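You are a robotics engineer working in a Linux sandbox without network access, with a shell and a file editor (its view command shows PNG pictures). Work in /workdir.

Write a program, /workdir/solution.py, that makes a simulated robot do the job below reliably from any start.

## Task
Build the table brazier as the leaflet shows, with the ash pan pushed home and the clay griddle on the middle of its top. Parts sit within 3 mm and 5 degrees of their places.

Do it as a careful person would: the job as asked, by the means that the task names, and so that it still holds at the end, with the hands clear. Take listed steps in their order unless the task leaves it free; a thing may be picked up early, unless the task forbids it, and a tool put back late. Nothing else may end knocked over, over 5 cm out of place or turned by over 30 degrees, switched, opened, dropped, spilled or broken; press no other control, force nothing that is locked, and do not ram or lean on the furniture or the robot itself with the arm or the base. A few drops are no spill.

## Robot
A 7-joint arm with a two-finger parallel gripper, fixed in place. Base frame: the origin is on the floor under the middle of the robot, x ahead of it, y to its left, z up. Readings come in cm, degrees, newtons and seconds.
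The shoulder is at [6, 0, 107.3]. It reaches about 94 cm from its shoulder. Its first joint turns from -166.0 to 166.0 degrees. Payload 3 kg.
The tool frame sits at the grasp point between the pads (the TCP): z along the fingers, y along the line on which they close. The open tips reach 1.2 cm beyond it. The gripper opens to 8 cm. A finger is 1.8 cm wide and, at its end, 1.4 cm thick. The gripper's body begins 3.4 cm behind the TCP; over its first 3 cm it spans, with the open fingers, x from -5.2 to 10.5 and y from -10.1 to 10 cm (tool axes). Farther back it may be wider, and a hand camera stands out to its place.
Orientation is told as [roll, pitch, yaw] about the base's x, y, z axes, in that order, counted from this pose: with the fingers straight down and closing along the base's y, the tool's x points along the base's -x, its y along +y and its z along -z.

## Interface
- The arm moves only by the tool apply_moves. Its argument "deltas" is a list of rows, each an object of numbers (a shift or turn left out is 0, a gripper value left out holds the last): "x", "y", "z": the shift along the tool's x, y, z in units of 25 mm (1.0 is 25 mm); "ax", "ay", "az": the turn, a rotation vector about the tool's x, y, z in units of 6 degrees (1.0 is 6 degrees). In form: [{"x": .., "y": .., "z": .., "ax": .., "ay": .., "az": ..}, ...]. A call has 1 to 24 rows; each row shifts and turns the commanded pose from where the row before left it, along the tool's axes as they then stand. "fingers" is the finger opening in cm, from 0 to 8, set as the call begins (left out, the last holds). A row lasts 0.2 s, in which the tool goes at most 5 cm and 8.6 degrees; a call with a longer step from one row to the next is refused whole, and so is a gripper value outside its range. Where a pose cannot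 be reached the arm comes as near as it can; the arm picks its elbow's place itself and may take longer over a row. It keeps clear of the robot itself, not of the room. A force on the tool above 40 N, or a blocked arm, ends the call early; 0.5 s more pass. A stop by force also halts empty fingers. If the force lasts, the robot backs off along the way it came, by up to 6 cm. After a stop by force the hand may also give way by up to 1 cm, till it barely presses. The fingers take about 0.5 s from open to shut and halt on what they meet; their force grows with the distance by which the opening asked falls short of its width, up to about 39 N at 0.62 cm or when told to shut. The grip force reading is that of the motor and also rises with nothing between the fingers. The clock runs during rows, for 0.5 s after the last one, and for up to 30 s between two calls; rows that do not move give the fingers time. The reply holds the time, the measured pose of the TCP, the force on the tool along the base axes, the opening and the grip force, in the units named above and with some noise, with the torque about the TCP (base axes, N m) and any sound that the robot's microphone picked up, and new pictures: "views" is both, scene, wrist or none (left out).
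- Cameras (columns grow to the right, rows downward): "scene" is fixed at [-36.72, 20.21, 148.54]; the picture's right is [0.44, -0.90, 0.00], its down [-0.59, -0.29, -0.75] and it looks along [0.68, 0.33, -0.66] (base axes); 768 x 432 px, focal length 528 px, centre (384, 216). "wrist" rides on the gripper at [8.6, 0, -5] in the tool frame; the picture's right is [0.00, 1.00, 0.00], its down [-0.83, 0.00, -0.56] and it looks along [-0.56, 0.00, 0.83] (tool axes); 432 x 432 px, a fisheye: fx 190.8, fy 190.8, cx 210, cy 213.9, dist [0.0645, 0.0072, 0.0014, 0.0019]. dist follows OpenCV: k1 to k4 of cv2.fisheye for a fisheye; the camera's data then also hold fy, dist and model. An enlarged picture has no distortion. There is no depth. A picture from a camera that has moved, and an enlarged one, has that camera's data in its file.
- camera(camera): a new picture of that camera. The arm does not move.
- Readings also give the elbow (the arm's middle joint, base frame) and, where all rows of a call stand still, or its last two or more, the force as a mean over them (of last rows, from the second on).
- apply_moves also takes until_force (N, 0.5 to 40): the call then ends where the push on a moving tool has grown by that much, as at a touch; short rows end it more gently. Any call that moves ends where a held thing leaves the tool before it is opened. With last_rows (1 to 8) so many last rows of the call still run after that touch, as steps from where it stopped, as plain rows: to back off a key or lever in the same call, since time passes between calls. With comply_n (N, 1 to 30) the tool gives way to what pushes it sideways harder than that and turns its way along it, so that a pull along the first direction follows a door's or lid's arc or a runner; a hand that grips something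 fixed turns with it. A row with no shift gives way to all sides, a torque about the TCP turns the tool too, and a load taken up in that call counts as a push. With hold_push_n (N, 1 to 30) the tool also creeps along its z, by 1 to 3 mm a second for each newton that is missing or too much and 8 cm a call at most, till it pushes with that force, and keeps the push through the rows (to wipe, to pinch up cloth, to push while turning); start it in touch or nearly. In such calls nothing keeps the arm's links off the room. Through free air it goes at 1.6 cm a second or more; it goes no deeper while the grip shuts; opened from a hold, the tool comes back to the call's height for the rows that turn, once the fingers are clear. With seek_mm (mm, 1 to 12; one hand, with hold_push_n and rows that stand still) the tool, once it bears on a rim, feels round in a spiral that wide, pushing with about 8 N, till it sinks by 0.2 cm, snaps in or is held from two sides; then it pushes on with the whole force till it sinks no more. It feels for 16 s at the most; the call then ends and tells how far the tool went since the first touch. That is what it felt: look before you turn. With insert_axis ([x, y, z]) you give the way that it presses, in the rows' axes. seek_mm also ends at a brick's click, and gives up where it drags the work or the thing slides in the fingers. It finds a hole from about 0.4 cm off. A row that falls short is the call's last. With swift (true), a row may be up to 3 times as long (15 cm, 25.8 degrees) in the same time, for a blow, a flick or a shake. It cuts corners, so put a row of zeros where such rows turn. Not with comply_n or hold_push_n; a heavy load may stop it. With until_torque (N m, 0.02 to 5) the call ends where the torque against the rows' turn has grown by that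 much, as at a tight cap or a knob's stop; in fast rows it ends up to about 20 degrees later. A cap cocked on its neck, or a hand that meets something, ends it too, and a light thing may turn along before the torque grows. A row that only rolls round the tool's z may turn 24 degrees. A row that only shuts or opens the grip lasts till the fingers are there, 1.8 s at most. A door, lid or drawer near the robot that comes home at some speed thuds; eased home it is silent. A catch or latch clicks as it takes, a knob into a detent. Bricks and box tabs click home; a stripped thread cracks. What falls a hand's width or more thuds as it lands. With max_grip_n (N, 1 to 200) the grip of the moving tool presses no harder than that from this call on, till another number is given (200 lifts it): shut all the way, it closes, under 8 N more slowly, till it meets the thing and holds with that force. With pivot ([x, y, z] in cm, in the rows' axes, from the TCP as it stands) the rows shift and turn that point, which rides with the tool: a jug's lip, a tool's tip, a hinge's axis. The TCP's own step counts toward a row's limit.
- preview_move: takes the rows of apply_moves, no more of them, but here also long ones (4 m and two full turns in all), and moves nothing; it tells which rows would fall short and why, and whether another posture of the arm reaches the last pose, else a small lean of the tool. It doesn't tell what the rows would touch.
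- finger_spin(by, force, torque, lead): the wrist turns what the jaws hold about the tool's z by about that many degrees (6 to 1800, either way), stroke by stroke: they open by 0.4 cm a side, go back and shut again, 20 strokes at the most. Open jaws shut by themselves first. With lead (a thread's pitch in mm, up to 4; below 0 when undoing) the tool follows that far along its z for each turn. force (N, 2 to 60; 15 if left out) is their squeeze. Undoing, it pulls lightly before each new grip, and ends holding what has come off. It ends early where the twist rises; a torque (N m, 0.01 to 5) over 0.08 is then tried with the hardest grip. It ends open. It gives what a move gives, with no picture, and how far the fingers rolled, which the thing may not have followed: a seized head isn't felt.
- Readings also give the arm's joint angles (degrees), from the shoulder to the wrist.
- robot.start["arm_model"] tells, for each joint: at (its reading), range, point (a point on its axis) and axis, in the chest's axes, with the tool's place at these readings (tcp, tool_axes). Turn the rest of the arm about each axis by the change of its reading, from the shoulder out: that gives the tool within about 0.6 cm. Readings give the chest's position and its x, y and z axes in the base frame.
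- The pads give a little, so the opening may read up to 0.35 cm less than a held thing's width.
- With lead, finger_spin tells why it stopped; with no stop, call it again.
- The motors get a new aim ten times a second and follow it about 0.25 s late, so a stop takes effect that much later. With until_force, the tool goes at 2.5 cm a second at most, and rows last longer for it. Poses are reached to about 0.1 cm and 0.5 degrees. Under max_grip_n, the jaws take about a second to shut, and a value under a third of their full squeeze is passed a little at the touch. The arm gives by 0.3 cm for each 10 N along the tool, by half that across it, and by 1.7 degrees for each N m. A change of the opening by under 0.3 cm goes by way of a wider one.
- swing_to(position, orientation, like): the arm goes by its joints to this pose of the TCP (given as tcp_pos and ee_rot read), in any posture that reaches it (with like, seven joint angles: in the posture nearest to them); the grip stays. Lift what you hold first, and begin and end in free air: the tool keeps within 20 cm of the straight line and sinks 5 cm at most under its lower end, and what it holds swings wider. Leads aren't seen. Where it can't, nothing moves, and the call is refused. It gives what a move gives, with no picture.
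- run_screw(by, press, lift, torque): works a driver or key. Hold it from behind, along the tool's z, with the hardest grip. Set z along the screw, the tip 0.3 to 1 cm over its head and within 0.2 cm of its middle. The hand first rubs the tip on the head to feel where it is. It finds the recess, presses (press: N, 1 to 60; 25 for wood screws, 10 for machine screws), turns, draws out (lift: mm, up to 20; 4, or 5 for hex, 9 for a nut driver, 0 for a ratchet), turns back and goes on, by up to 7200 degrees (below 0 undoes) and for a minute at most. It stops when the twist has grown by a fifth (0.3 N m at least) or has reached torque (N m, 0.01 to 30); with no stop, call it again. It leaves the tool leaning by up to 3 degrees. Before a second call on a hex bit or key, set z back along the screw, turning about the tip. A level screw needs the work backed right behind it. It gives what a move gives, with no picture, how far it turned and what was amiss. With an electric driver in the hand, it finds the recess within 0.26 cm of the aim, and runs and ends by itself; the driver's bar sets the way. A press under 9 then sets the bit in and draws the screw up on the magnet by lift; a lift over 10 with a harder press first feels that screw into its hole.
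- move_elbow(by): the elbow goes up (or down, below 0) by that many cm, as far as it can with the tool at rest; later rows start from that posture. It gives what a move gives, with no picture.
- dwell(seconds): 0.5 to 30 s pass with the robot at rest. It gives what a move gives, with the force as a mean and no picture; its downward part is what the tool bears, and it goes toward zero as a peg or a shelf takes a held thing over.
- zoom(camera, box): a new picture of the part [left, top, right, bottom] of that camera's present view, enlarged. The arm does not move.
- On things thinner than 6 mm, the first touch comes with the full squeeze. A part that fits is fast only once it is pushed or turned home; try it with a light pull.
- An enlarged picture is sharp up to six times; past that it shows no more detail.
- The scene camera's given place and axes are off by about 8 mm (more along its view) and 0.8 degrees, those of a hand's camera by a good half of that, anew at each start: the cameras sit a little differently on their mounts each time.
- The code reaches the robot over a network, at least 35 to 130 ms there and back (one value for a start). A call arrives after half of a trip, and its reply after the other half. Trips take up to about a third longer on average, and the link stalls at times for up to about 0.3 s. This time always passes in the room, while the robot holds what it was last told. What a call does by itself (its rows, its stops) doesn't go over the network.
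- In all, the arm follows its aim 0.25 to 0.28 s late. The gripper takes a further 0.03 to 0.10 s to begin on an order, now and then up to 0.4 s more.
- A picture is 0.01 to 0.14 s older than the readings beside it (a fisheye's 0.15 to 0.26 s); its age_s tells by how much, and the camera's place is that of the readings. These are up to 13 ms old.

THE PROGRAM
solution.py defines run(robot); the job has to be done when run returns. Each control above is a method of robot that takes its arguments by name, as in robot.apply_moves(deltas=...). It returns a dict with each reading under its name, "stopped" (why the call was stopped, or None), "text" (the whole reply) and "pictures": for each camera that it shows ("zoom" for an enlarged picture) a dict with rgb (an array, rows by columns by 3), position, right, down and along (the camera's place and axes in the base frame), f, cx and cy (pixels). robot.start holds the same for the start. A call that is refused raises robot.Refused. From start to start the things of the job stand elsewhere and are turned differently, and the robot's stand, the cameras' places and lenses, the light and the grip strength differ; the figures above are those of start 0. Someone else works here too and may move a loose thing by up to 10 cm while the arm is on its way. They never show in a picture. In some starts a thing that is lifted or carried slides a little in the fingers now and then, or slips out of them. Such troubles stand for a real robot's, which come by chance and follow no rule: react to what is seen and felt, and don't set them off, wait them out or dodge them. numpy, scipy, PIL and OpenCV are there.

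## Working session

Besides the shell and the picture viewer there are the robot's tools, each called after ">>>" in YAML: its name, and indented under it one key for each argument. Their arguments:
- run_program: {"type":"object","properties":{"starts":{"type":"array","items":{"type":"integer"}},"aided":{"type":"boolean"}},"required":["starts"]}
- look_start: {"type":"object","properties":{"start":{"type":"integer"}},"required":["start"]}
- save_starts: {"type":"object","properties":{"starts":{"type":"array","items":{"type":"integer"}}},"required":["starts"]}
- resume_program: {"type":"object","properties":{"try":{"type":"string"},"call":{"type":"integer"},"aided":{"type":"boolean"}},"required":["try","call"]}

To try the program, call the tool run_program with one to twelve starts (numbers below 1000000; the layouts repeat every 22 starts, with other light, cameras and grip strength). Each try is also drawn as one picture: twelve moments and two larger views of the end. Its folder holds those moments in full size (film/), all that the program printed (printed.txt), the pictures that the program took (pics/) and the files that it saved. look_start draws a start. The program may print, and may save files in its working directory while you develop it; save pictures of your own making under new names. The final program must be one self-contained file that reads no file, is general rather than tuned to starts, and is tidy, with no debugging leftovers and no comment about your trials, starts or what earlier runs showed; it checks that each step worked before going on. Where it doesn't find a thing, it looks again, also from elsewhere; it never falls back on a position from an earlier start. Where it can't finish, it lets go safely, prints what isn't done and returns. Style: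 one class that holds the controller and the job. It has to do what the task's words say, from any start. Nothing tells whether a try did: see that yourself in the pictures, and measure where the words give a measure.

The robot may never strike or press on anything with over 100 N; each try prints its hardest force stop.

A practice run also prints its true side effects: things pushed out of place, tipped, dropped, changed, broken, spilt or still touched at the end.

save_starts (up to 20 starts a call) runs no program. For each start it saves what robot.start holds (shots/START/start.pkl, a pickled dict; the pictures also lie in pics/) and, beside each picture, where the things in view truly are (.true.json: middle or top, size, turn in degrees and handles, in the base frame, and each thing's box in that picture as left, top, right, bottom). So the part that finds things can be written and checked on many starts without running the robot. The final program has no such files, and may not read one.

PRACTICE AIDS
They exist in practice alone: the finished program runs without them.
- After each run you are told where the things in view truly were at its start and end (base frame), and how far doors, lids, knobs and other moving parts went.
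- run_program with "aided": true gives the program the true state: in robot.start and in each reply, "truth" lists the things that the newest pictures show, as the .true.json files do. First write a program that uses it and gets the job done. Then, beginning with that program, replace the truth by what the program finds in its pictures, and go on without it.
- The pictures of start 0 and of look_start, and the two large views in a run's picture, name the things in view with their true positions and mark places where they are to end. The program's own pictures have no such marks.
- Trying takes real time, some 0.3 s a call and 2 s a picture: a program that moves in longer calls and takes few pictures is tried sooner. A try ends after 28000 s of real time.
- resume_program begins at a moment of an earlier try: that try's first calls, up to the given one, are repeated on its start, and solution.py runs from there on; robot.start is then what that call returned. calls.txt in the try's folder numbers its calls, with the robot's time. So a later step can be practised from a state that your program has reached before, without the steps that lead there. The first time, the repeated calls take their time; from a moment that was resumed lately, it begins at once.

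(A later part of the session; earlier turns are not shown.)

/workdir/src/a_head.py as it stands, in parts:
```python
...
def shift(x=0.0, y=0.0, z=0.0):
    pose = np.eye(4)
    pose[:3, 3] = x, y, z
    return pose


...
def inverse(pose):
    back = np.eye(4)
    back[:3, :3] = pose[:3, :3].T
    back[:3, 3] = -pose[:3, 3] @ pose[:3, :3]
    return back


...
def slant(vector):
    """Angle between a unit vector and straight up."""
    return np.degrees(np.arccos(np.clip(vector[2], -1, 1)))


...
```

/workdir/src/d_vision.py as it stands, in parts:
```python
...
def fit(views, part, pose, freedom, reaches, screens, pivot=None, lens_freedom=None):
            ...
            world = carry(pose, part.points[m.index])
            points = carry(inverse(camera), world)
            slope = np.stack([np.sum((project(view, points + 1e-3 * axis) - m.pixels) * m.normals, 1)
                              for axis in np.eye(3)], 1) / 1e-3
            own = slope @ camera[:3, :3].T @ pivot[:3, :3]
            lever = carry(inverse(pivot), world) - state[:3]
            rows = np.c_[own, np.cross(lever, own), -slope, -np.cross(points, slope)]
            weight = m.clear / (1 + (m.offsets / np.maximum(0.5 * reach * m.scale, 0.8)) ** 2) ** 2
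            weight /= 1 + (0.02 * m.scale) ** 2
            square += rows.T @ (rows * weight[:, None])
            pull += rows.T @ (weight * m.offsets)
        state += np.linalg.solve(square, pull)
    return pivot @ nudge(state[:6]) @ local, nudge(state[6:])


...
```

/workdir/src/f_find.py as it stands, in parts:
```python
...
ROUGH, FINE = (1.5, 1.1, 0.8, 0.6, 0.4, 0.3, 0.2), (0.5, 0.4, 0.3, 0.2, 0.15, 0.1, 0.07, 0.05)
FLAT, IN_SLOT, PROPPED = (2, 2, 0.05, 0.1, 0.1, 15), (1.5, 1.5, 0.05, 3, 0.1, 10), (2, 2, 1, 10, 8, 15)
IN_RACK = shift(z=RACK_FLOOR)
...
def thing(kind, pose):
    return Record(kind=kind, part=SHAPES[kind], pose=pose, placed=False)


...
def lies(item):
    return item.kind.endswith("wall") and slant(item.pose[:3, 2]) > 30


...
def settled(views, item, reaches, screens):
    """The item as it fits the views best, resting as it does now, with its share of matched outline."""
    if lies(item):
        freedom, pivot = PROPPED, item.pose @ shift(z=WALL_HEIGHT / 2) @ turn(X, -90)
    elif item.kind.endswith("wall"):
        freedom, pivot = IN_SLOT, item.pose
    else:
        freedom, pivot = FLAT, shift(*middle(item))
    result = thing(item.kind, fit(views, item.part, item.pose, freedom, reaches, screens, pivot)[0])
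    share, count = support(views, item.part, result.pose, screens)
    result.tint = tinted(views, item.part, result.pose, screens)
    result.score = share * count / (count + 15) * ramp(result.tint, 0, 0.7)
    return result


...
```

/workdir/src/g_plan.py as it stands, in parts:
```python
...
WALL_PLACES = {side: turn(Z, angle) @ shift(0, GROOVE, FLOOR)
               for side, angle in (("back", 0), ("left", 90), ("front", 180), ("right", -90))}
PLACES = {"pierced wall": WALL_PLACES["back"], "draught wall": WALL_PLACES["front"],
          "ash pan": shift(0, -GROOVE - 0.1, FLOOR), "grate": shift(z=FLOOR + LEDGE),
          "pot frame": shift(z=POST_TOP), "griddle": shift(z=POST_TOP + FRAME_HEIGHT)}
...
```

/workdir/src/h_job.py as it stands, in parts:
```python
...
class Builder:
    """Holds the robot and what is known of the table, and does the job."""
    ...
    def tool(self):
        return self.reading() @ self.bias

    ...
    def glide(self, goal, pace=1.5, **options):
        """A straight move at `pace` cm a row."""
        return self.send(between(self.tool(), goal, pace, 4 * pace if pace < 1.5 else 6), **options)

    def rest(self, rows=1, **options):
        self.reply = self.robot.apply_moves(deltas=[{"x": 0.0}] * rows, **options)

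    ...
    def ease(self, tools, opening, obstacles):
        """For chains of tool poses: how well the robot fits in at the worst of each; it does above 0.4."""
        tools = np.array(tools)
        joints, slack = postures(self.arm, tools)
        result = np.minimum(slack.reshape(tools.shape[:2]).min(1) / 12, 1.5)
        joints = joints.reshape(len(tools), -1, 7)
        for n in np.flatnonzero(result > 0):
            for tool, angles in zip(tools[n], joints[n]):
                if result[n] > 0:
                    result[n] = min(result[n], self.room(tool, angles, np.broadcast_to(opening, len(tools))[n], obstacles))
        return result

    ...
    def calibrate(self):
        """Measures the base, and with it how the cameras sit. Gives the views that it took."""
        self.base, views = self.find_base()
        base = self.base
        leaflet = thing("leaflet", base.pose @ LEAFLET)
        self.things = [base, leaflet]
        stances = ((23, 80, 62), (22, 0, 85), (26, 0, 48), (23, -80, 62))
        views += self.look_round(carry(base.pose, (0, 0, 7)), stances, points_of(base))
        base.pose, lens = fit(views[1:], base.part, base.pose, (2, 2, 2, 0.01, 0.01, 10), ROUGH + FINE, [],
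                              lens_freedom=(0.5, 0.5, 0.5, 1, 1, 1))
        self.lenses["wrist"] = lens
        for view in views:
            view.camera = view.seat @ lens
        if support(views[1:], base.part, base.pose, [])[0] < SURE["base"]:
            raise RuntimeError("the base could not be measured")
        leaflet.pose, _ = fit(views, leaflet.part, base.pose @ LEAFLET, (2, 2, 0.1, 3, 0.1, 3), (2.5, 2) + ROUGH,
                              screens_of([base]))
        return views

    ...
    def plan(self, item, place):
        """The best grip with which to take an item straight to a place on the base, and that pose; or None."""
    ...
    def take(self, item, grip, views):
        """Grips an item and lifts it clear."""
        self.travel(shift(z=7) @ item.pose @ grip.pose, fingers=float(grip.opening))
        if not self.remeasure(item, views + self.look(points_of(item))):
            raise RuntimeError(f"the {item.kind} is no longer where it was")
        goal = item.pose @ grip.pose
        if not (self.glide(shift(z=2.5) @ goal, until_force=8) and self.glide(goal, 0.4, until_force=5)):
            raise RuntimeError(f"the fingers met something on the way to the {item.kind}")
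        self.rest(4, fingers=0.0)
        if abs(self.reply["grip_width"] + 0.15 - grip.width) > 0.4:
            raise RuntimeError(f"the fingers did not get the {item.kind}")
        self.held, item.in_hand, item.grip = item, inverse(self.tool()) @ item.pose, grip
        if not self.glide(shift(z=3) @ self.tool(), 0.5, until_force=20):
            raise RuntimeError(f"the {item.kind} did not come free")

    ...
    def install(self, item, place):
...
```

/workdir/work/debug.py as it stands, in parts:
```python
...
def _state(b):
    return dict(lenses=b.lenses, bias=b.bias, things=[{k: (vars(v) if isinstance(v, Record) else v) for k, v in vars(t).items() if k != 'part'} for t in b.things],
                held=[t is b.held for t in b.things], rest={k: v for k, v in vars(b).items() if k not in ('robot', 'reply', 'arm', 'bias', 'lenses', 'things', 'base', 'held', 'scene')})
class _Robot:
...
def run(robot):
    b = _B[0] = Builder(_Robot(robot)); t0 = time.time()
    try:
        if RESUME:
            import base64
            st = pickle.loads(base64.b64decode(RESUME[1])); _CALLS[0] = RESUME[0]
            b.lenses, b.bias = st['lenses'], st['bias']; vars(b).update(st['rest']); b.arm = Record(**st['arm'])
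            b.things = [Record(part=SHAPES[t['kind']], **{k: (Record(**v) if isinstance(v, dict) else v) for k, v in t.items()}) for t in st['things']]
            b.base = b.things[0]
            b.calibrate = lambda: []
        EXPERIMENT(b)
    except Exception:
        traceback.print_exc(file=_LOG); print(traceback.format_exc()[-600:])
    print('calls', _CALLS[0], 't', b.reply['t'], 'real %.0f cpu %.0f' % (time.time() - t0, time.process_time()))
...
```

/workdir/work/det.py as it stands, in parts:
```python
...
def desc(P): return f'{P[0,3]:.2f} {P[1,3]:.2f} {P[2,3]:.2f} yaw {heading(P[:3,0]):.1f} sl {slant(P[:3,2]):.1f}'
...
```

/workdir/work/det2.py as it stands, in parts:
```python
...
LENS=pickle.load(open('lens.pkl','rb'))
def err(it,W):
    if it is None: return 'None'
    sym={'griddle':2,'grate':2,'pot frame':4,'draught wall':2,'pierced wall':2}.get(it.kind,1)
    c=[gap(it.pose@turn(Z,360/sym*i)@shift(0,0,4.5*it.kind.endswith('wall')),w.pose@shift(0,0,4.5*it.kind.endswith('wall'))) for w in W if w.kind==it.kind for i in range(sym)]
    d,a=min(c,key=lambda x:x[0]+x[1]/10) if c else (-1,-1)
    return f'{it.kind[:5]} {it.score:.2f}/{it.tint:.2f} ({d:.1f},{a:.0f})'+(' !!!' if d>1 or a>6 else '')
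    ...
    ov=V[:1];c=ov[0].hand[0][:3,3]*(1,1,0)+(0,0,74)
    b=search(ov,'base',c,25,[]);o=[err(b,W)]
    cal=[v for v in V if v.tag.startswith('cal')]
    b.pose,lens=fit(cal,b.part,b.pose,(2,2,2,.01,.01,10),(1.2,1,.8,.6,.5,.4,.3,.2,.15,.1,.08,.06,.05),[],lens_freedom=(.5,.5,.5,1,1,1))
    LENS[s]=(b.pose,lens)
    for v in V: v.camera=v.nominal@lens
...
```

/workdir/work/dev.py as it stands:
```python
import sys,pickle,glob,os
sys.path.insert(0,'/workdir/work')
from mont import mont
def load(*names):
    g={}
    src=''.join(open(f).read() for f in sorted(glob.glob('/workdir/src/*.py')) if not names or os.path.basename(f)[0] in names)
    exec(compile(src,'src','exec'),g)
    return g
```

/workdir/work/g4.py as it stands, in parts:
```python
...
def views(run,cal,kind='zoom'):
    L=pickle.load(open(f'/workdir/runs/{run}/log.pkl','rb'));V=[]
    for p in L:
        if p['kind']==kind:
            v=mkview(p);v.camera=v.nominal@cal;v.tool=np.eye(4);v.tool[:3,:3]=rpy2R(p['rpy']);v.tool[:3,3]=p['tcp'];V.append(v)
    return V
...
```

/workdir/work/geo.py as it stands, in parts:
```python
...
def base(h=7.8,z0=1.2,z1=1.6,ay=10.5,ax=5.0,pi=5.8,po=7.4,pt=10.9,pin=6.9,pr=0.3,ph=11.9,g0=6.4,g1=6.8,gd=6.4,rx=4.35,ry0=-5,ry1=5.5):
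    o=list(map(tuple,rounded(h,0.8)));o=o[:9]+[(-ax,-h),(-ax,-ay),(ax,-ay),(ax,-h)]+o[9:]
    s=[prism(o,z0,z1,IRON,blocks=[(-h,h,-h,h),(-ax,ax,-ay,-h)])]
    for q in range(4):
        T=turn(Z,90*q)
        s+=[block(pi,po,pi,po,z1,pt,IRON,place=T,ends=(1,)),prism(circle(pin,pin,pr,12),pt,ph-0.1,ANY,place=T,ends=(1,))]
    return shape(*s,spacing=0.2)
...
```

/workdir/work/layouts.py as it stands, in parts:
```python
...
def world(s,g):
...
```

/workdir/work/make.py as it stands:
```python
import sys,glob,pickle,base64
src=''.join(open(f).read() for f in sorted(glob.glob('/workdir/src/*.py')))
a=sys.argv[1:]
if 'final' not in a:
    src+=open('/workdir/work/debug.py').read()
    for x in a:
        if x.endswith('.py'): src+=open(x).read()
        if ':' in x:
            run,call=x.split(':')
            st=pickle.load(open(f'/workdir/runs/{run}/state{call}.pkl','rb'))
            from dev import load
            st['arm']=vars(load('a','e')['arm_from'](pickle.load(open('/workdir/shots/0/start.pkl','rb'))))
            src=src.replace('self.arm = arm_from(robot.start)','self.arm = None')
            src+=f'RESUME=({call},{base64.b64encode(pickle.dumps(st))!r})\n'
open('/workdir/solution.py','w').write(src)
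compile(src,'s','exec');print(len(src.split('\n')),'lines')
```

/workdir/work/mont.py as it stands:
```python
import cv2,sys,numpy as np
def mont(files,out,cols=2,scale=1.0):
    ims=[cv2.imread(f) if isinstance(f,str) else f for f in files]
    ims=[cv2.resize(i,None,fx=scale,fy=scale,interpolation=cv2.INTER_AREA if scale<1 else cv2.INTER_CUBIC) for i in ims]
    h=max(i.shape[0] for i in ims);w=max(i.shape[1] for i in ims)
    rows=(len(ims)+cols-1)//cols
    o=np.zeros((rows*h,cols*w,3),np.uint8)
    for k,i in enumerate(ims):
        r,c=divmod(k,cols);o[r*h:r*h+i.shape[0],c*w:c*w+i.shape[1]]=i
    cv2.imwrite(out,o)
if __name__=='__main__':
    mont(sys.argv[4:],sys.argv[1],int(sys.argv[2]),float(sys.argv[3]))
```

```bash
cd /workdir/work; python3 - <<'E'
p='../src/d_vision.py';s=open(p).read()
s=s.replace("            weight /= 1 + (0.02 * m.scale) ** 2\n","            weight /= 3 + (m.scale * (0.03 + 0.4 * reach)) ** 2\n")
open(p,'w').write(s)
p='../src/f_find.py';s=open(p).read()
s=s.replace("FLAT, IN_SLOT, PROPPED = (2, 2, 0.05, 0.1, 0.1, 15), (1.5, 1.5, 0.05, 3, 0.1, 10), (2, 2, 1, 10, 8, 15)",
"FLAT, IN_SLOT, PROPPED = (3, 3, 0.01, 0, 0, 20), (3, 2, 0.01, 0.4, 0, 10), (3, 3, 1, 10, 8, 20)\nSLOT = np.array([[(-7.5, -0.8, -0.1), (7.5, 0.8, 1.4)]])")
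s=s.replace("""        freedom, pivot = IN_SLOT, item.pose
""","""        freedom, pivot = IN_SLOT, item.pose
        screens = screens + [(item.pose, SLOT)]
""")
open(p,'w').write(s)
s=open('det2.py').read()
s=s.replace("(2,2,2,.01,.01,10),(1.2,1,.8,.6,.5,.4,.3,.2,.15,.1,.08,.06,.05)","(2,2,2,0,0,10),ROUGH+FINE").replace("o=[err(b,W)]","o=[err(b,W)]").replace("    LENS[s]=","    o.append(desc(b.pose));LENS[s]=");open('det2.py','w').write(s)
E
export OMP_NUM_THREADS=1; python3 det2.py 0 2 3 4 6 8 > o1.txt 2>&1 & python3 det2.py 10 13 14 18 20 21 > o2.txt 2>&1; wait; cat o1.txt o2.txt | sed 's/\/[01]\.[0-9]*//g'
```

```text
0 29s base 0.79 (0.8,0) | 23.44 55.52 73.95 yaw -0.0 sl 0.0 | pot f 0.84 (0.1,0) | gridd 0.82 (0.1,1) | draug 0.75 (0.1,0) | handl 0.87 (0.2,1) | handl 0.65 (0.1,1) | pierc 0.64 (0.1,0) | rack 0.72 (0.2,0) | grate 0.86 (0.2,0) | ash p 0.57 (0.2,1)
2 26s base 0.87 (0.3,0) | 28.50 50.58 74.04 yaw 0.0 sl 0.0 | pot f 0.88 (0.1,0) | gridd 0.90 (0.1,1) | draug 0.79 (0.1,1) | handl 0.96 (0.1,1) | handl 0.76 (0.1,1) | pierc 0.82 (0.1,0) | rack 0.77 (0.1,1) | grate 0.93 (0.1,0) | ash p 0.53 (0.2,1)
3 31s base 0.86 (0.4,0) | 23.44 50.52 73.96 yaw -0.1 sl 0.0 | pot f 0.82 (0.1,0) | gridd 0.84 (0.1,0) | draug 0.83 (0.1,0) | handl 0.97 (0.0,0) | handl 0.71 (0.1,1) | pierc 0.70 (0.1,0) | rack 0.75 (0.1,0) | grate 0.92 (0.1,0) | ash p 0.50 (0.2,0)
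4 33s base 0.85 (0.8,0) | 23.52 45.59 74.11 yaw 0.2 sl 0.0 | pot f 0.87 (0.1,0) | gridd 0.82 (0.1,1) | draug 0.72 (0.2,0) | handl 0.89 (0.2,1) | handl 0.79 (0.2,6) !!! | pierc 0.77 (0.2,0) | rack 0.77 (0.1,0) | grate 0.87 (0.1,0) | ash p 0.59 (0.3,1)
6 32s base 0.70 (1.1,0) !!! | 33.58 45.55 74.02 yaw -0.0 sl 0.0 | pot f 0.90 (0.2,0) | gridd 0.82 (0.1,1) | draug 0.82 (0.0,1) | handl 0.93 (0.2,2) | handl 0.91 (0.1,1) | pierc 0.69 (0.0,0) | rack 0.79 (0.1,0) | grate 0.87 (0.2,1) | ash p 0.50 (0.1,0)
8 31s base 0.90 (0.5,0) | 28.50 45.37 73.93 yaw 0.0 sl 0.0 | pot f 0.88 (0.2,0) | gridd 0.80 (0.2,0) | draug 0.56 (0.2,1) | handl 0.81 (0.2,4) | handl 0.79 (0.2,4) | pierc 0.63 (0.2,1) | rack 0.81 (0.2,0) | grate 0.86 (0.3,0) | ash p 0.59 (0.3,1)
10 32s base 0.82 (0.2,0) | 48.69 22.59 73.85 yaw -44.8 sl 0.0 | pot f 0.87 (0.3,0) | gridd 0.85 (0.3,1) | draug 0.56 (0.2,0) | handl 0.90 (0.3,1) | handl 0.80 (0.2,1) | pierc 0.74 (0.2,0) | rack 0.78 (0.2,0) | grate 0.82 (0.3,0) | ash p 0.53 (0.2,1)
13 26s base 0.79 (0.2,1) | 28.49 50.58 73.96 yaw 0.1 sl 0.0 | pot f 0.85 (0.1,0) | gridd 0.80 (0.1,0) | draug 0.58 (0.1,1) | handl 0.68 (0.2,1) | handl 0.63 (0.1,1) | pierc 0.58 (0.1,1) | rack 0.59 (0.2,1) | grate 0.92 (0.1,0) | ash p 0.40 (0.1,1)
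14 31s base 0.74 (0.7,1) | 33.58 45.42 74.03 yaw 0.4 sl 0.0 | pot f 0.80 (0.3,0) | gridd 0.85 (0.3,0) | draug 0.75 (0.1,1) | handl 0.80 (0.2,1) | handl 0.67 (0.2,1) | pierc 0.73 (0.2,0) | rack 0.66 (0.1,1) | grate 0.94 (0.2,0) | ash p 0.45 (0.2,0)
18 32s base 0.72 (1.0,1) !!! | 33.45 55.40 74.00 yaw 0.3 sl 0.0 | pot f 0.85 (0.3,0) | gridd 0.77 (0.2,1) | draug 0.70 (0.1,0) | handl 0.86 (0.2,0) | handl 0.68 (0.1,1) | pierc 0.58 (0.2,0) | rack 0.72 (0.2,0) | grate 0.88 (0.2,0) | ash p 0.52 (0.1,0)
20 30s base 0.89 (0.1,0) | 38.26 47.30 73.90 yaw -45.0 sl 0.0 | pot f 0.83 (0.2,0) | gridd 0.82 (0.2,2) | draug 0.75 (0.2,0) | handl 0.95 (0.2,1) | handl 0.94 (0.2,2) | pierc 0.61 (0.1,0) | rack 0.79 (0.2,0) | grate 0.73 (0.3,1) | ash p 0.54 (0.2,1)
21 34s base 0.88 (0.7,0) | 28.55 55.51 73.96 yaw -0.3 sl 0.0 | pot f 0.83 (0.3,0) | gridd 0.79 (0.2,0) | draug 0.54 (0.2,0) | handl 0.85 (0.2,0) | handl 0.60 (0.1,1) | pierc 0.54 (0.1,1) | rack 0.61 (0.0,0) | grate 0.95 (0.2,0) | ash p 0.56 (0.3,1)
```

```bash
cd /workdir/work; sed -i 's/(2, 2, 2, 0.01, 0.01, 10)/(2, 2, 2, 0, 0, 10)/' ../src/h_job.py; sed -i 's/print(traceback.format_exc()\[-600:\])/print(traceback.format_exc()[-200:])/' debug.py; python3 make.py
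```

```text
1209 lines
```

>>> run_program:
  starts: [13]
  aided: true

```text
start 13: the program ran to its end; ended at 58 s after 23 calls; force stops 0; side effects: none; picture: runs/010_start13/film.png
truly, at the start (base frame, cm): pierced wall middle [48.6, 39.4, 79.3], turned -3.0 degrees; handle wall middle [48.8, 42.6, 79.3], turned -3.0 degrees; handle wall middle [49.0, 47.2, 79.3], turned -3.0 degrees; draught wall middle [48.5, 36.1, 79.3], turned -3.0 degrees; ash pan middle [64.9, 47.0, 75.7], turned -8.0 degrees; fire grate middle [48.1, 60.4, 75.5], turned 82.0 degrees; pot frame middle [6.0, 62.5, 75.0], turned 0.0 degrees; clay griddle middle [8.0, 44.0, 75.5], turned 20.0 degrees; hinge fork middle [-15.7, 42.5, 76.8], turned 0.0 degrees; ring bracket middle [-16.1, 52.6, 75.7], turned 4.0 degrees; column sleeve middle [-25.0, 43.5, 77.7], turned 0.0 degrees; hinge pin middle [-35.0, 40.7, 74.9], turned 0.0 degrees; brazier base middle [28.5, 49.1, 79.9], turned 0.0 degrees
truly, at the end (base frame, cm): pierced wall middle [48.6, 39.4, 79.3], turned -3.0 degrees; handle wall middle [48.8, 42.6, 79.3], turned -3.0 degrees; handle wall middle [49.0, 47.2, 79.3], turned -3.0 degrees; draught wall middle [48.5, 36.1, 79.3], turned -3.0 degrees; ash pan middle [64.9, 47.0, 75.7], turned -8.0 degrees; fire grate middle [48.1, 60.4, 75.5], turned 82.0 degrees; pot frame middle [6.0, 62.5, 75.0], turned 0.0 degrees; clay griddle middle [8.0, 44.0, 75.5], turned 20.0 degrees; wall rack middle [48.8, 42.2, 75.1], turned -3.0 degrees; brazier base middle [28.5, 49.1, 79.9], turned 0.0 degrees; brazier leaflet middle [31.5, 80.4, 87.3], turned 0.0 degrees
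f(self, *a, **k)
             ~^^^^^^^^^^^^^^^
  File "solution.py", line 1109, in install
    grip, goal = self.plan(item, place)
    ^^^^^^^^^^
TypeError: cannot unpack non-iterable NoneType object

calls 23 t 58.1 real 65 cpu 28
```

```bash
cd /workdir/runs/010_start13; sed -n '/^INSTALL/,$p' log.txt | cut -c1-230 | head -120
```

```text
INSTALL pierced wall call 20 cpu 28
   #21 t57.3 apply16 {} (19.21 -10.98 18.56 | -0.1 -5.2 -17.3) F [0.9, 0.4, 0.5] T [0.0, 0.02, 0.01] w 7.99 0.1 q [52, 15, -7, 123, -4, 40, 65]  
   #22 t58.1 apply1 {'views': 'wrist'} (19.22 -10.97 18.58 | -0.2 -5.2 -17.2) F [0.15, -0.49, -0.17] T [-0.02, 0.01, 0.01] w 7.99 0.1 q   
REMEASURE pierced wall True (20.15 -11.10 0.80 | -0.1 0.0 177.7) change (-0.07 -0.04 0.00 | -0.0 0.0 0.1) mid [48.65 39.44 79.24] [([48.6, 39.4, 79.3], -3.0, 0)] d002_re_pierced_wall
Traceback (most recent call last):
  File "solution.py", line 1203, in run
    EXPERIMENT(b)
    ~~~~~~~~~~^^^
  File "solution.py", line 1207, in EXPERIMENT
    def EXPERIMENT(b): b.build()
                       ~~~~~~~^^
  File "solution.py", line 1119, in build
    self.install(item, PLACES.get(kind, place))
    ~~~~~~~~~~~~^^^^^^^^^^^^^^^^^^^^^^^^^^^^^^^
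  File "solution.py", line 1174, in g
    try: r = f(self, *a, **k)
             ~^^^^^^^^^^^^^^^
  File "solution.py", line 1109, in install
    grip, goal = self.plan(item, place)
    ^^^^^^^^^^
TypeError: cannot unpack non-iterable NoneType object
```

```bash
cd /workdir/work; cat > off.py <<'E'
import layouts,time
from dev import *
g=load();globals().update(g)
START=pickle.load(open('/workdir/shots/0/start.pkl','rb'))
def builder(s):
    b=Builder(Record(start=START));W,k=layouts.world(s,g)
    b.things=[thing(w.kind,w.pose) for w in W];b.base=[t for t in b.things if t.kind=='base'][0]
    import os
    if os.path.exists(f'found{s}.pkl'):
        b.things=[thing(*a) for a in pickle.load(open(f'found{s}.pkl','rb'))];b.base=b.things[0]
    return b
def rel(P,ref=np.eye(4)):
    D=inverse(ref)@P
    return '(%.1f %.1f %.1f|%.0f %.0f %.0f)'%(*D[:3,3],*Rotation.from_matrix(D[:3,:3]).as_euler('xyz',degrees=True))
if __name__=='__main__':
  for s in (list(map(int,sys.argv[1:])) or range(22)):
    b=builder(s);o=[];t0=time.time()
    for kind,place in (("pierced wall", None), ("handle wall", WALL_PLACES["right"]),("handle wall", WALL_PLACES["left"]), ("draught wall", None), ("ash pan", None),("grate", None), ("pot frame", None), ("griddle", None)):
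        c=sorted([t for t in b.things if t.kind==kind and not t.placed],key=lies);place=PLACES.get(kind,place)
        if not c: o.append('?'+kind);continue
        it=c[0];p=b.plan(it,place)
        o.append(kind[:4]+('*' if lies(it) else '')+(':NONE' if p is None else ':%.0f'%slant(-(it.pose@p[0].pose)[:3,2])))
        it.pose=b.base.pose@place;it.placed=True
    print(s,' '.join(o),'%.1fs'%(time.time()-t0))
E
sed -i 's/> 0.4/> 0.3/; s/above 0.4/above 0.3/' ../src/h_job.py; sed -i 's/abs(self.reply\["grip_width"\] + 0.15 - grip.width) > 0.3/abs(self.reply["grip_width"] + 0.15 - grip.width) > 0.4/' ../src/h_job.py; python3 off.py
```

```text
0 pier:0 hand:1 hand*:NONE drau:0 ash :0 grat:NONE pot :0 grid:0 0.8s
1 pier:0 hand:0 hand*:NONE drau:0 ash :9 grat:NONE pot :0 grid:15 0.8s
2 pier:0 hand:1 hand*:NONE drau:1 ash :NONE grat:NONE pot :0 grid:0 1.0s
3 pier:0 hand:1 hand*:NONE drau:0 ash :0 grat:10 pot :0 grid:0 0.8s
4 pier:0 hand*:NONE hand*:22 drau:0 ash :NONE grat:0 pot :0 grid:15 0.8s
5 pier:0 hand:0 hand*:NONE drau:0 ash :0 grat:10 pot :0 grid:0 0.9s
6 pier:0 hand*:NONE hand*:NONE drau:1 ash :9 grat:NONE pot :0 grid:0 0.8s
7 pier:0 hand:0 hand*:NONE drau:0 ash :0 grat:10 pot :0 grid:15 0.8s
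8 pier:0 hand*:NONE hand*:11 drau:0 ash :0 grat:NONE pot :0 grid:15 0.8s
9 pier:0 hand:0 hand*:NONE drau:0 ash :0 grat:NONE pot :0 grid:0 0.9s
10 pier:0 hand:1 hand*:NONE drau:0 ash :NONE grat:NONE pot :0 grid:0 0.8s
11 pier:0 hand:0 hand*:NONE drau:0 ash :NONE grat:NONE pot :0 grid:0 0.8s
12 pier:0 hand:0 hand*:NONE drau:0 ash :NONE grat:0 pot :0 grid:0 0.8s
13 pier:0 hand:1 hand:0 drau:0 ash :0 grat:0 pot :0 grid:0 1.0s
14 pier:0 hand:1 hand*:NONE drau:1 ash :NONE grat:0 pot :0 grid:15 1.0s
15 pier:0 hand:0 hand*:15 drau:0 ash :0 grat:NONE pot :0 grid:0 0.8s
16 pier:0 hand:0 hand*:NONE drau:0 ash :0 grat:10 pot :0 grid:15 0.9s
17 pier:0 hand:0 hand*:NONE drau:0 ash :0 grat:NONE pot :0 grid:0 0.8s
18 pier:0 hand:1 hand*:NONE drau:0 ash :9 grat:NONE pot :0 grid:0 0.7s
19 pier:0 hand:0 hand*:NONE drau:0 ash :NONE grat:0 pot :0 grid:0 0.9s
20 pier:0 hand*:NONE hand*:1 drau:0 ash :0 grat:NONE pot :0 grid:0 0.7s
21 pier:1 hand:0 hand*:NONE drau:0 ash :0 grat:NONE pot :0 grid:0 0.8s
```

```bash
cd /workdir/work; python3 make.py 010_start13:20
```

```text
1210 lines
```

>>> resume_program:
  try: "010_start13"
  call: 20
  aided: true

```text
start 13: the program ran to its end; ended at 29 s after 0 calls; force stops 0; side effects: none; picture: runs/011_start13/film.png
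truly, at the start (base frame, cm): pierced wall middle [48.6, 39.4, 79.3], turned -3.0 degrees; handle wall middle [48.8, 42.6, 79.3], turned -3.0 degrees; handle wall middle [49.0, 47.2, 79.3], turned -3.0 degrees; draught wall middle [48.5, 36.1, 79.3], turned -3.0 degrees; ash pan middle [64.9, 47.0, 75.7], turned -8.0 degrees; fire grate middle [48.1, 60.4, 75.5], turned 82.0 degrees; pot frame middle [6.0, 62.5, 75.0], turned 0.0 degrees; clay griddle middle [8.0, 44.0, 75.5], turned 20.0 degrees; hinge fork middle [-15.7, 42.5, 76.8], turned 0.0 degrees; ring bracket middle [-16.1, 52.6, 75.7], turned 4.0 degrees; column sleeve middle [-25.0, 43.5, 77.7], turned 0.0 degrees; hinge pin middle [-35.0, 40.7, 74.9], turned 0.0 degrees; brazier base middle [28.5, 49.1, 79.9], turned 0.0 degrees
truly, at the end (base frame, cm): pierced wall middle [48.6, 39.4, 79.3], turned -3.0 degrees; handle wall middle [48.8, 42.6, 79.3], turned -3.0 degrees; handle wall middle [49.0, 47.2, 79.3], turned -3.0 degrees; draught wall middle [48.5, 36.1, 79.3], turned -3.0 degrees; ash pan middle [64.9, 47.0, 75.7], turned -8.0 degrees; fire grate middle [48.1, 60.4, 75.5], turned 82.0 degrees; pot frame middle [6.0, 62.5, 75.0], turned 0.0 degrees; clay griddle middle [8.0, 44.0, 75.5], turned 20.0 degrees; wall rack middle [48.8, 42.2, 75.1], turned -3.0 degrees; brazier base middle [28.5, 49.1, 79.9], turned 0.0 degrees; brazier leaflet middle [31.5, 80.4, 87.3], turned 0.0 degrees
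                                                                           ~~~~~~~~~~~^^^^^^^^^^^^^^^^^^^^^^^^^^^^^^^^^^^^^^^^^^^^^^^^^^
AttributeError: Can't get local object 'run.<locals>.<lambda>'

calls 20 t 28.9 real 0 cpu 0
```

```bash
cd /workdir/runs/011*; sed -n '/^INSTALL/,$p' log.txt | cut -c1-230 | head -60
```

```text
INSTALL pierced wall call 20 cpu 0
Traceback (most recent call last):
  File "solution.py", line 1203, in run
    EXPERIMENT(b)
    ~~~~~~~~~~^^^
  File "solution.py", line 1207, in EXPERIMENT
    def EXPERIMENT(b): b.build()
                       ~~~~~~~^^
  File "solution.py", line 1119, in build
    self.install(item, PLACES.get(kind, place))
    ~~~~~~~~~~~~^^^^^^^^^^^^^^^^^^^^^^^^^^^^^^^
  File "solution.py", line 1173, in g
    ctx = before(self, *a, **k) if before else None
          ~~~~~~^^^^^^^^^^^^^^^
  File "solution.py", line 1190, in _install
    _log('INSTALL', getattr(it, 'kind', it), 'call', _CALLS[0], 'cpu %.0f' % time.process_time()); pickle.dump(_state(s), open('state%d.pkl' % _CALLS[0], 'wb'))
                                                                                                   ~~~~~~~~~~~^^^^^^^^^^^^^^^^^^^^^^^^^^^^^^^^^^^^^^^^^^^^^^^^^^
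AttributeError: Can't get local object 'run.<locals>.<lambda>'
```

```bash
cd /workdir/work; sed -i "s/'base', 'held', 'scene')/'base', 'held', 'scene', 'calibrate')/" debug.py; sed -i 's/print(traceback.format_exc()\[-200:\])/print(traceback.format_exc()[-100:])/' debug.py; python3 make.py 010_start13:20
```

```text
1210 lines
```

>>> resume_program:
  try: "010_start13"
  call: 20
  aided: true

```text
start 13: the program ran to its end; ended at 50 s after 11 calls; force stops 0; side effects: none; picture: runs/012_start13/film.png
truly, at the start (base frame, cm): pierced wall middle [48.6, 39.4, 79.3], turned -3.0 degrees; handle wall middle [48.8, 42.6, 79.3], turned -3.0 degrees; handle wall middle [49.0, 47.2, 79.3], turned -3.0 degrees; draught wall middle [48.5, 36.1, 79.3], turned -3.0 degrees; ash pan middle [64.9, 47.0, 75.7], turned -8.0 degrees; fire grate middle [48.1, 60.4, 75.5], turned 82.0 degrees; pot frame middle [6.0, 62.5, 75.0], turned 0.0 degrees; clay griddle middle [8.0, 44.0, 75.5], turned 20.0 degrees; hinge fork middle [-15.7, 42.5, 76.8], turned 0.0 degrees; ring bracket middle [-16.1, 52.6, 75.7], turned 4.0 degrees; column sleeve middle [-25.0, 43.5, 77.7], turned 0.0 degrees; hinge pin middle [-35.0, 40.7, 74.9], turned 0.0 degrees; brazier base middle [28.5, 49.1, 79.9], turned 0.0 degrees
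truly, at the end (base frame, cm): pierced wall middle [48.6, 39.4, 79.3], turned -3.0 degrees; handle wall middle [48.8, 42.6, 79.3], turned -3.0 degrees; handle wall middle [49.0, 47.2, 79.3], turned -3.0 degrees; draught wall middle [48.5, 36.1, 79.3], turned -3.0 degrees; ash pan middle [64.9, 47.0, 75.7], turned -8.0 degrees; fire grate middle [48.1, 60.4, 75.5], turned 82.0 degrees; pot frame middle [6.0, 62.5, 75.0], turned 0.0 degrees; clay griddle middle [8.0, 44.0, 75.5], turned 20.0 degrees; wall rack middle [48.8, 42.2, 75.1], turned -3.0 degrees; brazier base middle [28.5, 49.1, 79.9], turned 0.0 degrees; brazier leaflet middle [31.5, 80.4, 87.3], turned 0.0 degrees
RuntimeError(f"the {item.kind} did not come free")
RuntimeError: the pierced wall did not come free

calls 31 t 50.1 real 15 cpu 1
```

```bash
cd /workdir/runs/012*; sed -n '/^INSTALL/,$p' log.txt | cut -c1-230 | head -60
```

```text
INSTALL pierced wall call 20 cpu 0
   #21 t33.0 apply16 {} (19.24 -10.95 18.54 | -0.1 -5.3 -17.0) F [0.1, -0.2, 0.9] T [0.01, 0.0, 0.01] w 7.99 0.0 q [52, 15, -7, 123, -4, 40, 65]  
   #22 t33.8 apply1 {'views': 'wrist'} (19.25 -10.95 18.54 | -0.1 -5.3 -16.9) F [0.12, -0.27, 0.06] T [0.03, -0.01, 0.02] w 7.99 0.1 q   
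REMEASURE pierced wall True (20.17 -11.10 0.80 | -0.1 0.0 177.7) change (-0.09 -0.04 0.00 | -0.0 0.0 0.1) mid [48.66 39.45 79.24] [([48.6, 39.4, 79.3], -3.0, 0)] d001_re_pierced_wall
TAKE pierced wall (-0.00 0.00 8.50 | 0.0 -0.0 0.0)
   #24 t39.5 apply24 {'fingers': 1.7} (20.10 -11.11 16.39 | 0.4 0.1 166.0) F [0.4, -0.4, 0.6] T [0.0, 0.0, 0.0] w 1.74 0.1 q [24, 20, 19, 120, -10, 42, -116]  
   #25 t40.5 apply2 {'fingers': 1.7} (20.08 -11.16 16.25 | -0.1 -0.2 177.4) F [-0.4, 0.2, -0.1] T [0.0, -0.01, -0.02] w 1.74 0.1 q   
   #26 t41.3 apply1 {'views': 'wrist'} (20.09 -11.16 16.24 | -0.1 -0.3 177.3) F [0.0, 0.01, -0.09] T [0.0, 0.02, 0.02] w 1.74 0.0 q   
REMEASURE pierced wall True (20.11 -11.08 0.80 | 0.1 0.0 177.6) change (0.06 -0.02 0.00 | 0.2 0.0 -0.1) mid [48.6  39.48 79.24] [([48.6, 39.4, 79.3], -3.0, 0)] d002_re_pierced_wall
   #28 t44.1 apply3 {'until_force': 8} (20.11 -11.13 11.80 | 0.2 0.1 177.8) F [0.2, -0.4, 0.8] T [0.02, 0.03, -0.02] w 1.74 0.1 q   
   #29 t46.1 apply7 {'until_force': 5} (20.11 -11.07 9.10 | 0.0 -0.3 177.8) F [-1.1, 0.3, 0.0] T [0.0, 0.01, 0.02] w 1.74 0.1 q [24, 28, 18, 120, -15, 34, -125]  
   #30 t47.7 apply4 {'fingers': 0.0} (20.12 -11.10 9.11 | 0.1 -0.3 177.6) F [0.11, -0.87, 0.63] T [-0.08, 0.02, -0.07] w 0.26 36.4 q   
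   #31 t50.1 apply7 {'until_force': 20} (20.16 -11.27 12.25 | -0.1 -0.3 177.8) F [-0.6, -0.1, 0.3] T [-0.02, 0.0, -0.01] w 0.0 25.8 q [23, 25, 20, 121, -13, 37, -126] stopped in row 7: the held thing left the tool; the commanded p
RAISE in take the pierced wall did not come free
Traceback (most recent call last):
  File "solution.py", line 1203, in run
    EXPERIMENT(b)
    ~~~~~~~~~~^^^
  File "solution.py", line 1207, in EXPERIMENT
    def EXPERIMENT(b): b.build()
                       ~~~~~~~^^
  File "solution.py", line 1119, in build
    self.install(item, PLACES.get(kind, place))
    ~~~~~~~~~~~~^^^^^^^^^^^^^^^^^^^^^^^^^^^^^^^
  File "solution.py", line 1174, in g
    try: r = f(self, *a, **k)
             ~^^^^^^^^^^^^^^^
  File "solution.py", line 1110, in install
    self.take(item, grip, views)
    ~~~~~~~~~^^^^^^^^^^^^^^^^^^^
  File "solution.py", line 1174, in g
    try: r = f(self, *a, **k)
             ~^^^^^^^^^^^^^^^
  File "solution.py", line 1068, in take
    raise RuntimeError(f"the {item.kind} did not come free")
RuntimeError: the pierced wall did not come free
```

```bash
cd /workdir/runs/012*; grep '#31' log.txt; tail -5 calls.txt | cut -c1-400
```

```text
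   #31 t50.1 apply7 {'until_force': 20} (20.16 -11.27 12.25 | -0.1 -0.3 177.8) F [-0.6, -0.1, 0.3] T [-0.02, 0.0, -0.01] w 0.0 25.8 q [23, 25, 20, 121, -13, 37, -126] stopped in row 7: the held thing left the tool; the commanded pose is now the measured one 
27 41.4 s zoom
28 44.1 s apply_moves
29 46.1 s apply_moves
30 47.7 s apply_moves
31 50.1 s apply_moves
```

View /workdir/runs/012_start13/d002_re_pierced_wall.jpg

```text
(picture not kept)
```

```bash
cd /workdir/work; python3 - <<'E'
p='../src/h_job.py';s=open(p).read()
s=s.replace('''            self.install(item, PLACES.get(kind, place))
''','''            for attempt in range(3):
                try:
                    self.install(item, PLACES.get(kind, place))
                    break
                except RuntimeError:
                    if self.reply["grip_width"] > 0.1 or attempt == 2:
                        raise
                    self.held = None
                    self.rest(3, fingers=2.0)
                    self.glide(shift(z=6) @ self.tool())
                    item.pose = item.origin
''').replace('''        self.held, item.in_hand, item.grip =''','''        item.origin = item.pose
        self.held, item.in_hand, item.grip =''')
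open(p,'w').write(s)
E
cat > lg.sh <<'E'
#!/bin/bash
# usage: lg.sh runprefix from to
cd /workdir/runs/$1*; sed -n '/^INSTALL/,$p' log.txt | sed 's/; the commanded pose is now the measured one//; s/apply//; s/ q  *$//; s/until_force/uf/; s/{.views.: .wrist.}/V/' | grep -v '^  File\|^    [a-z~^]' | cut -c1-${4:-210} | sed -n "${2:-1},${3:-100}p"
E
chmod +x lg.sh; python3 make.py 010_start13:20
```

```text
1221 lines
```

>>> resume_program:
  try: "010_start13"
  call: 20
  aided: true

```text
start 13: the program ran to its end; ended at 156 s after 80 calls; force stops 0; side effects: none; picture: runs/013_start13/film.png
truly, at the start (base frame, cm): pierced wall middle [48.6, 39.4, 79.3], turned -3.0 degrees; handle wall middle [48.8, 42.6, 79.3], turned -3.0 degrees; handle wall middle [49.0, 47.2, 79.3], turned -3.0 degrees; draught wall middle [48.5, 36.1, 79.3], turned -3.0 degrees; ash pan middle [64.9, 47.0, 75.7], turned -8.0 degrees; fire grate middle [48.1, 60.4, 75.5], turned 82.0 degrees; pot frame middle [6.0, 62.5, 75.0], turned 0.0 degrees; clay griddle middle [8.0, 44.0, 75.5], turned 20.0 degrees; hinge fork middle [-15.7, 42.5, 76.8], turned 0.0 degrees; ring bracket middle [-16.1, 52.6, 75.7], turned 4.0 degrees; column sleeve middle [-25.0, 43.5, 77.7], turned 0.0 degrees; hinge pin middle [-35.0, 40.7, 74.9], turned 0.0 degrees; brazier base middle [28.5, 49.1, 79.9], turned 0.0 degrees
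truly, at the end (base frame, cm): pierced wall middle [29.1, 65.2, 74.1], turned 11.0 degrees; handle wall middle [22.0, 50.5, 86.5], turned 86.0 degrees; handle wall middle [35.2, 50.6, 86.4], turned -88.0 degrees; draught wall middle [48.5, 36.1, 79.3], turned -2.0 degrees; ash pan middle [64.9, 47.0, 75.7], turned -8.0 degrees; fire grate middle [48.1, 60.4, 75.5], turned 82.0 degrees; pot frame middle [6.0, 62.5, 75.0], turned 0.0 degrees; clay griddle middle [8.0, 44.0, 75.5], turned 20.0 degrees; wall rack middle [48.8, 42.1, 75.1], turned -2.0 degrees; brazier base middle [28.5, 49.1, 79.9], turned 0.0 degrees
 goal = self.plan(item, place)
    ^^^^^^^^^^
TypeError: cannot unpack non-iterable NoneType object

calls 100 t 155.7 real 125 cpu 5
```

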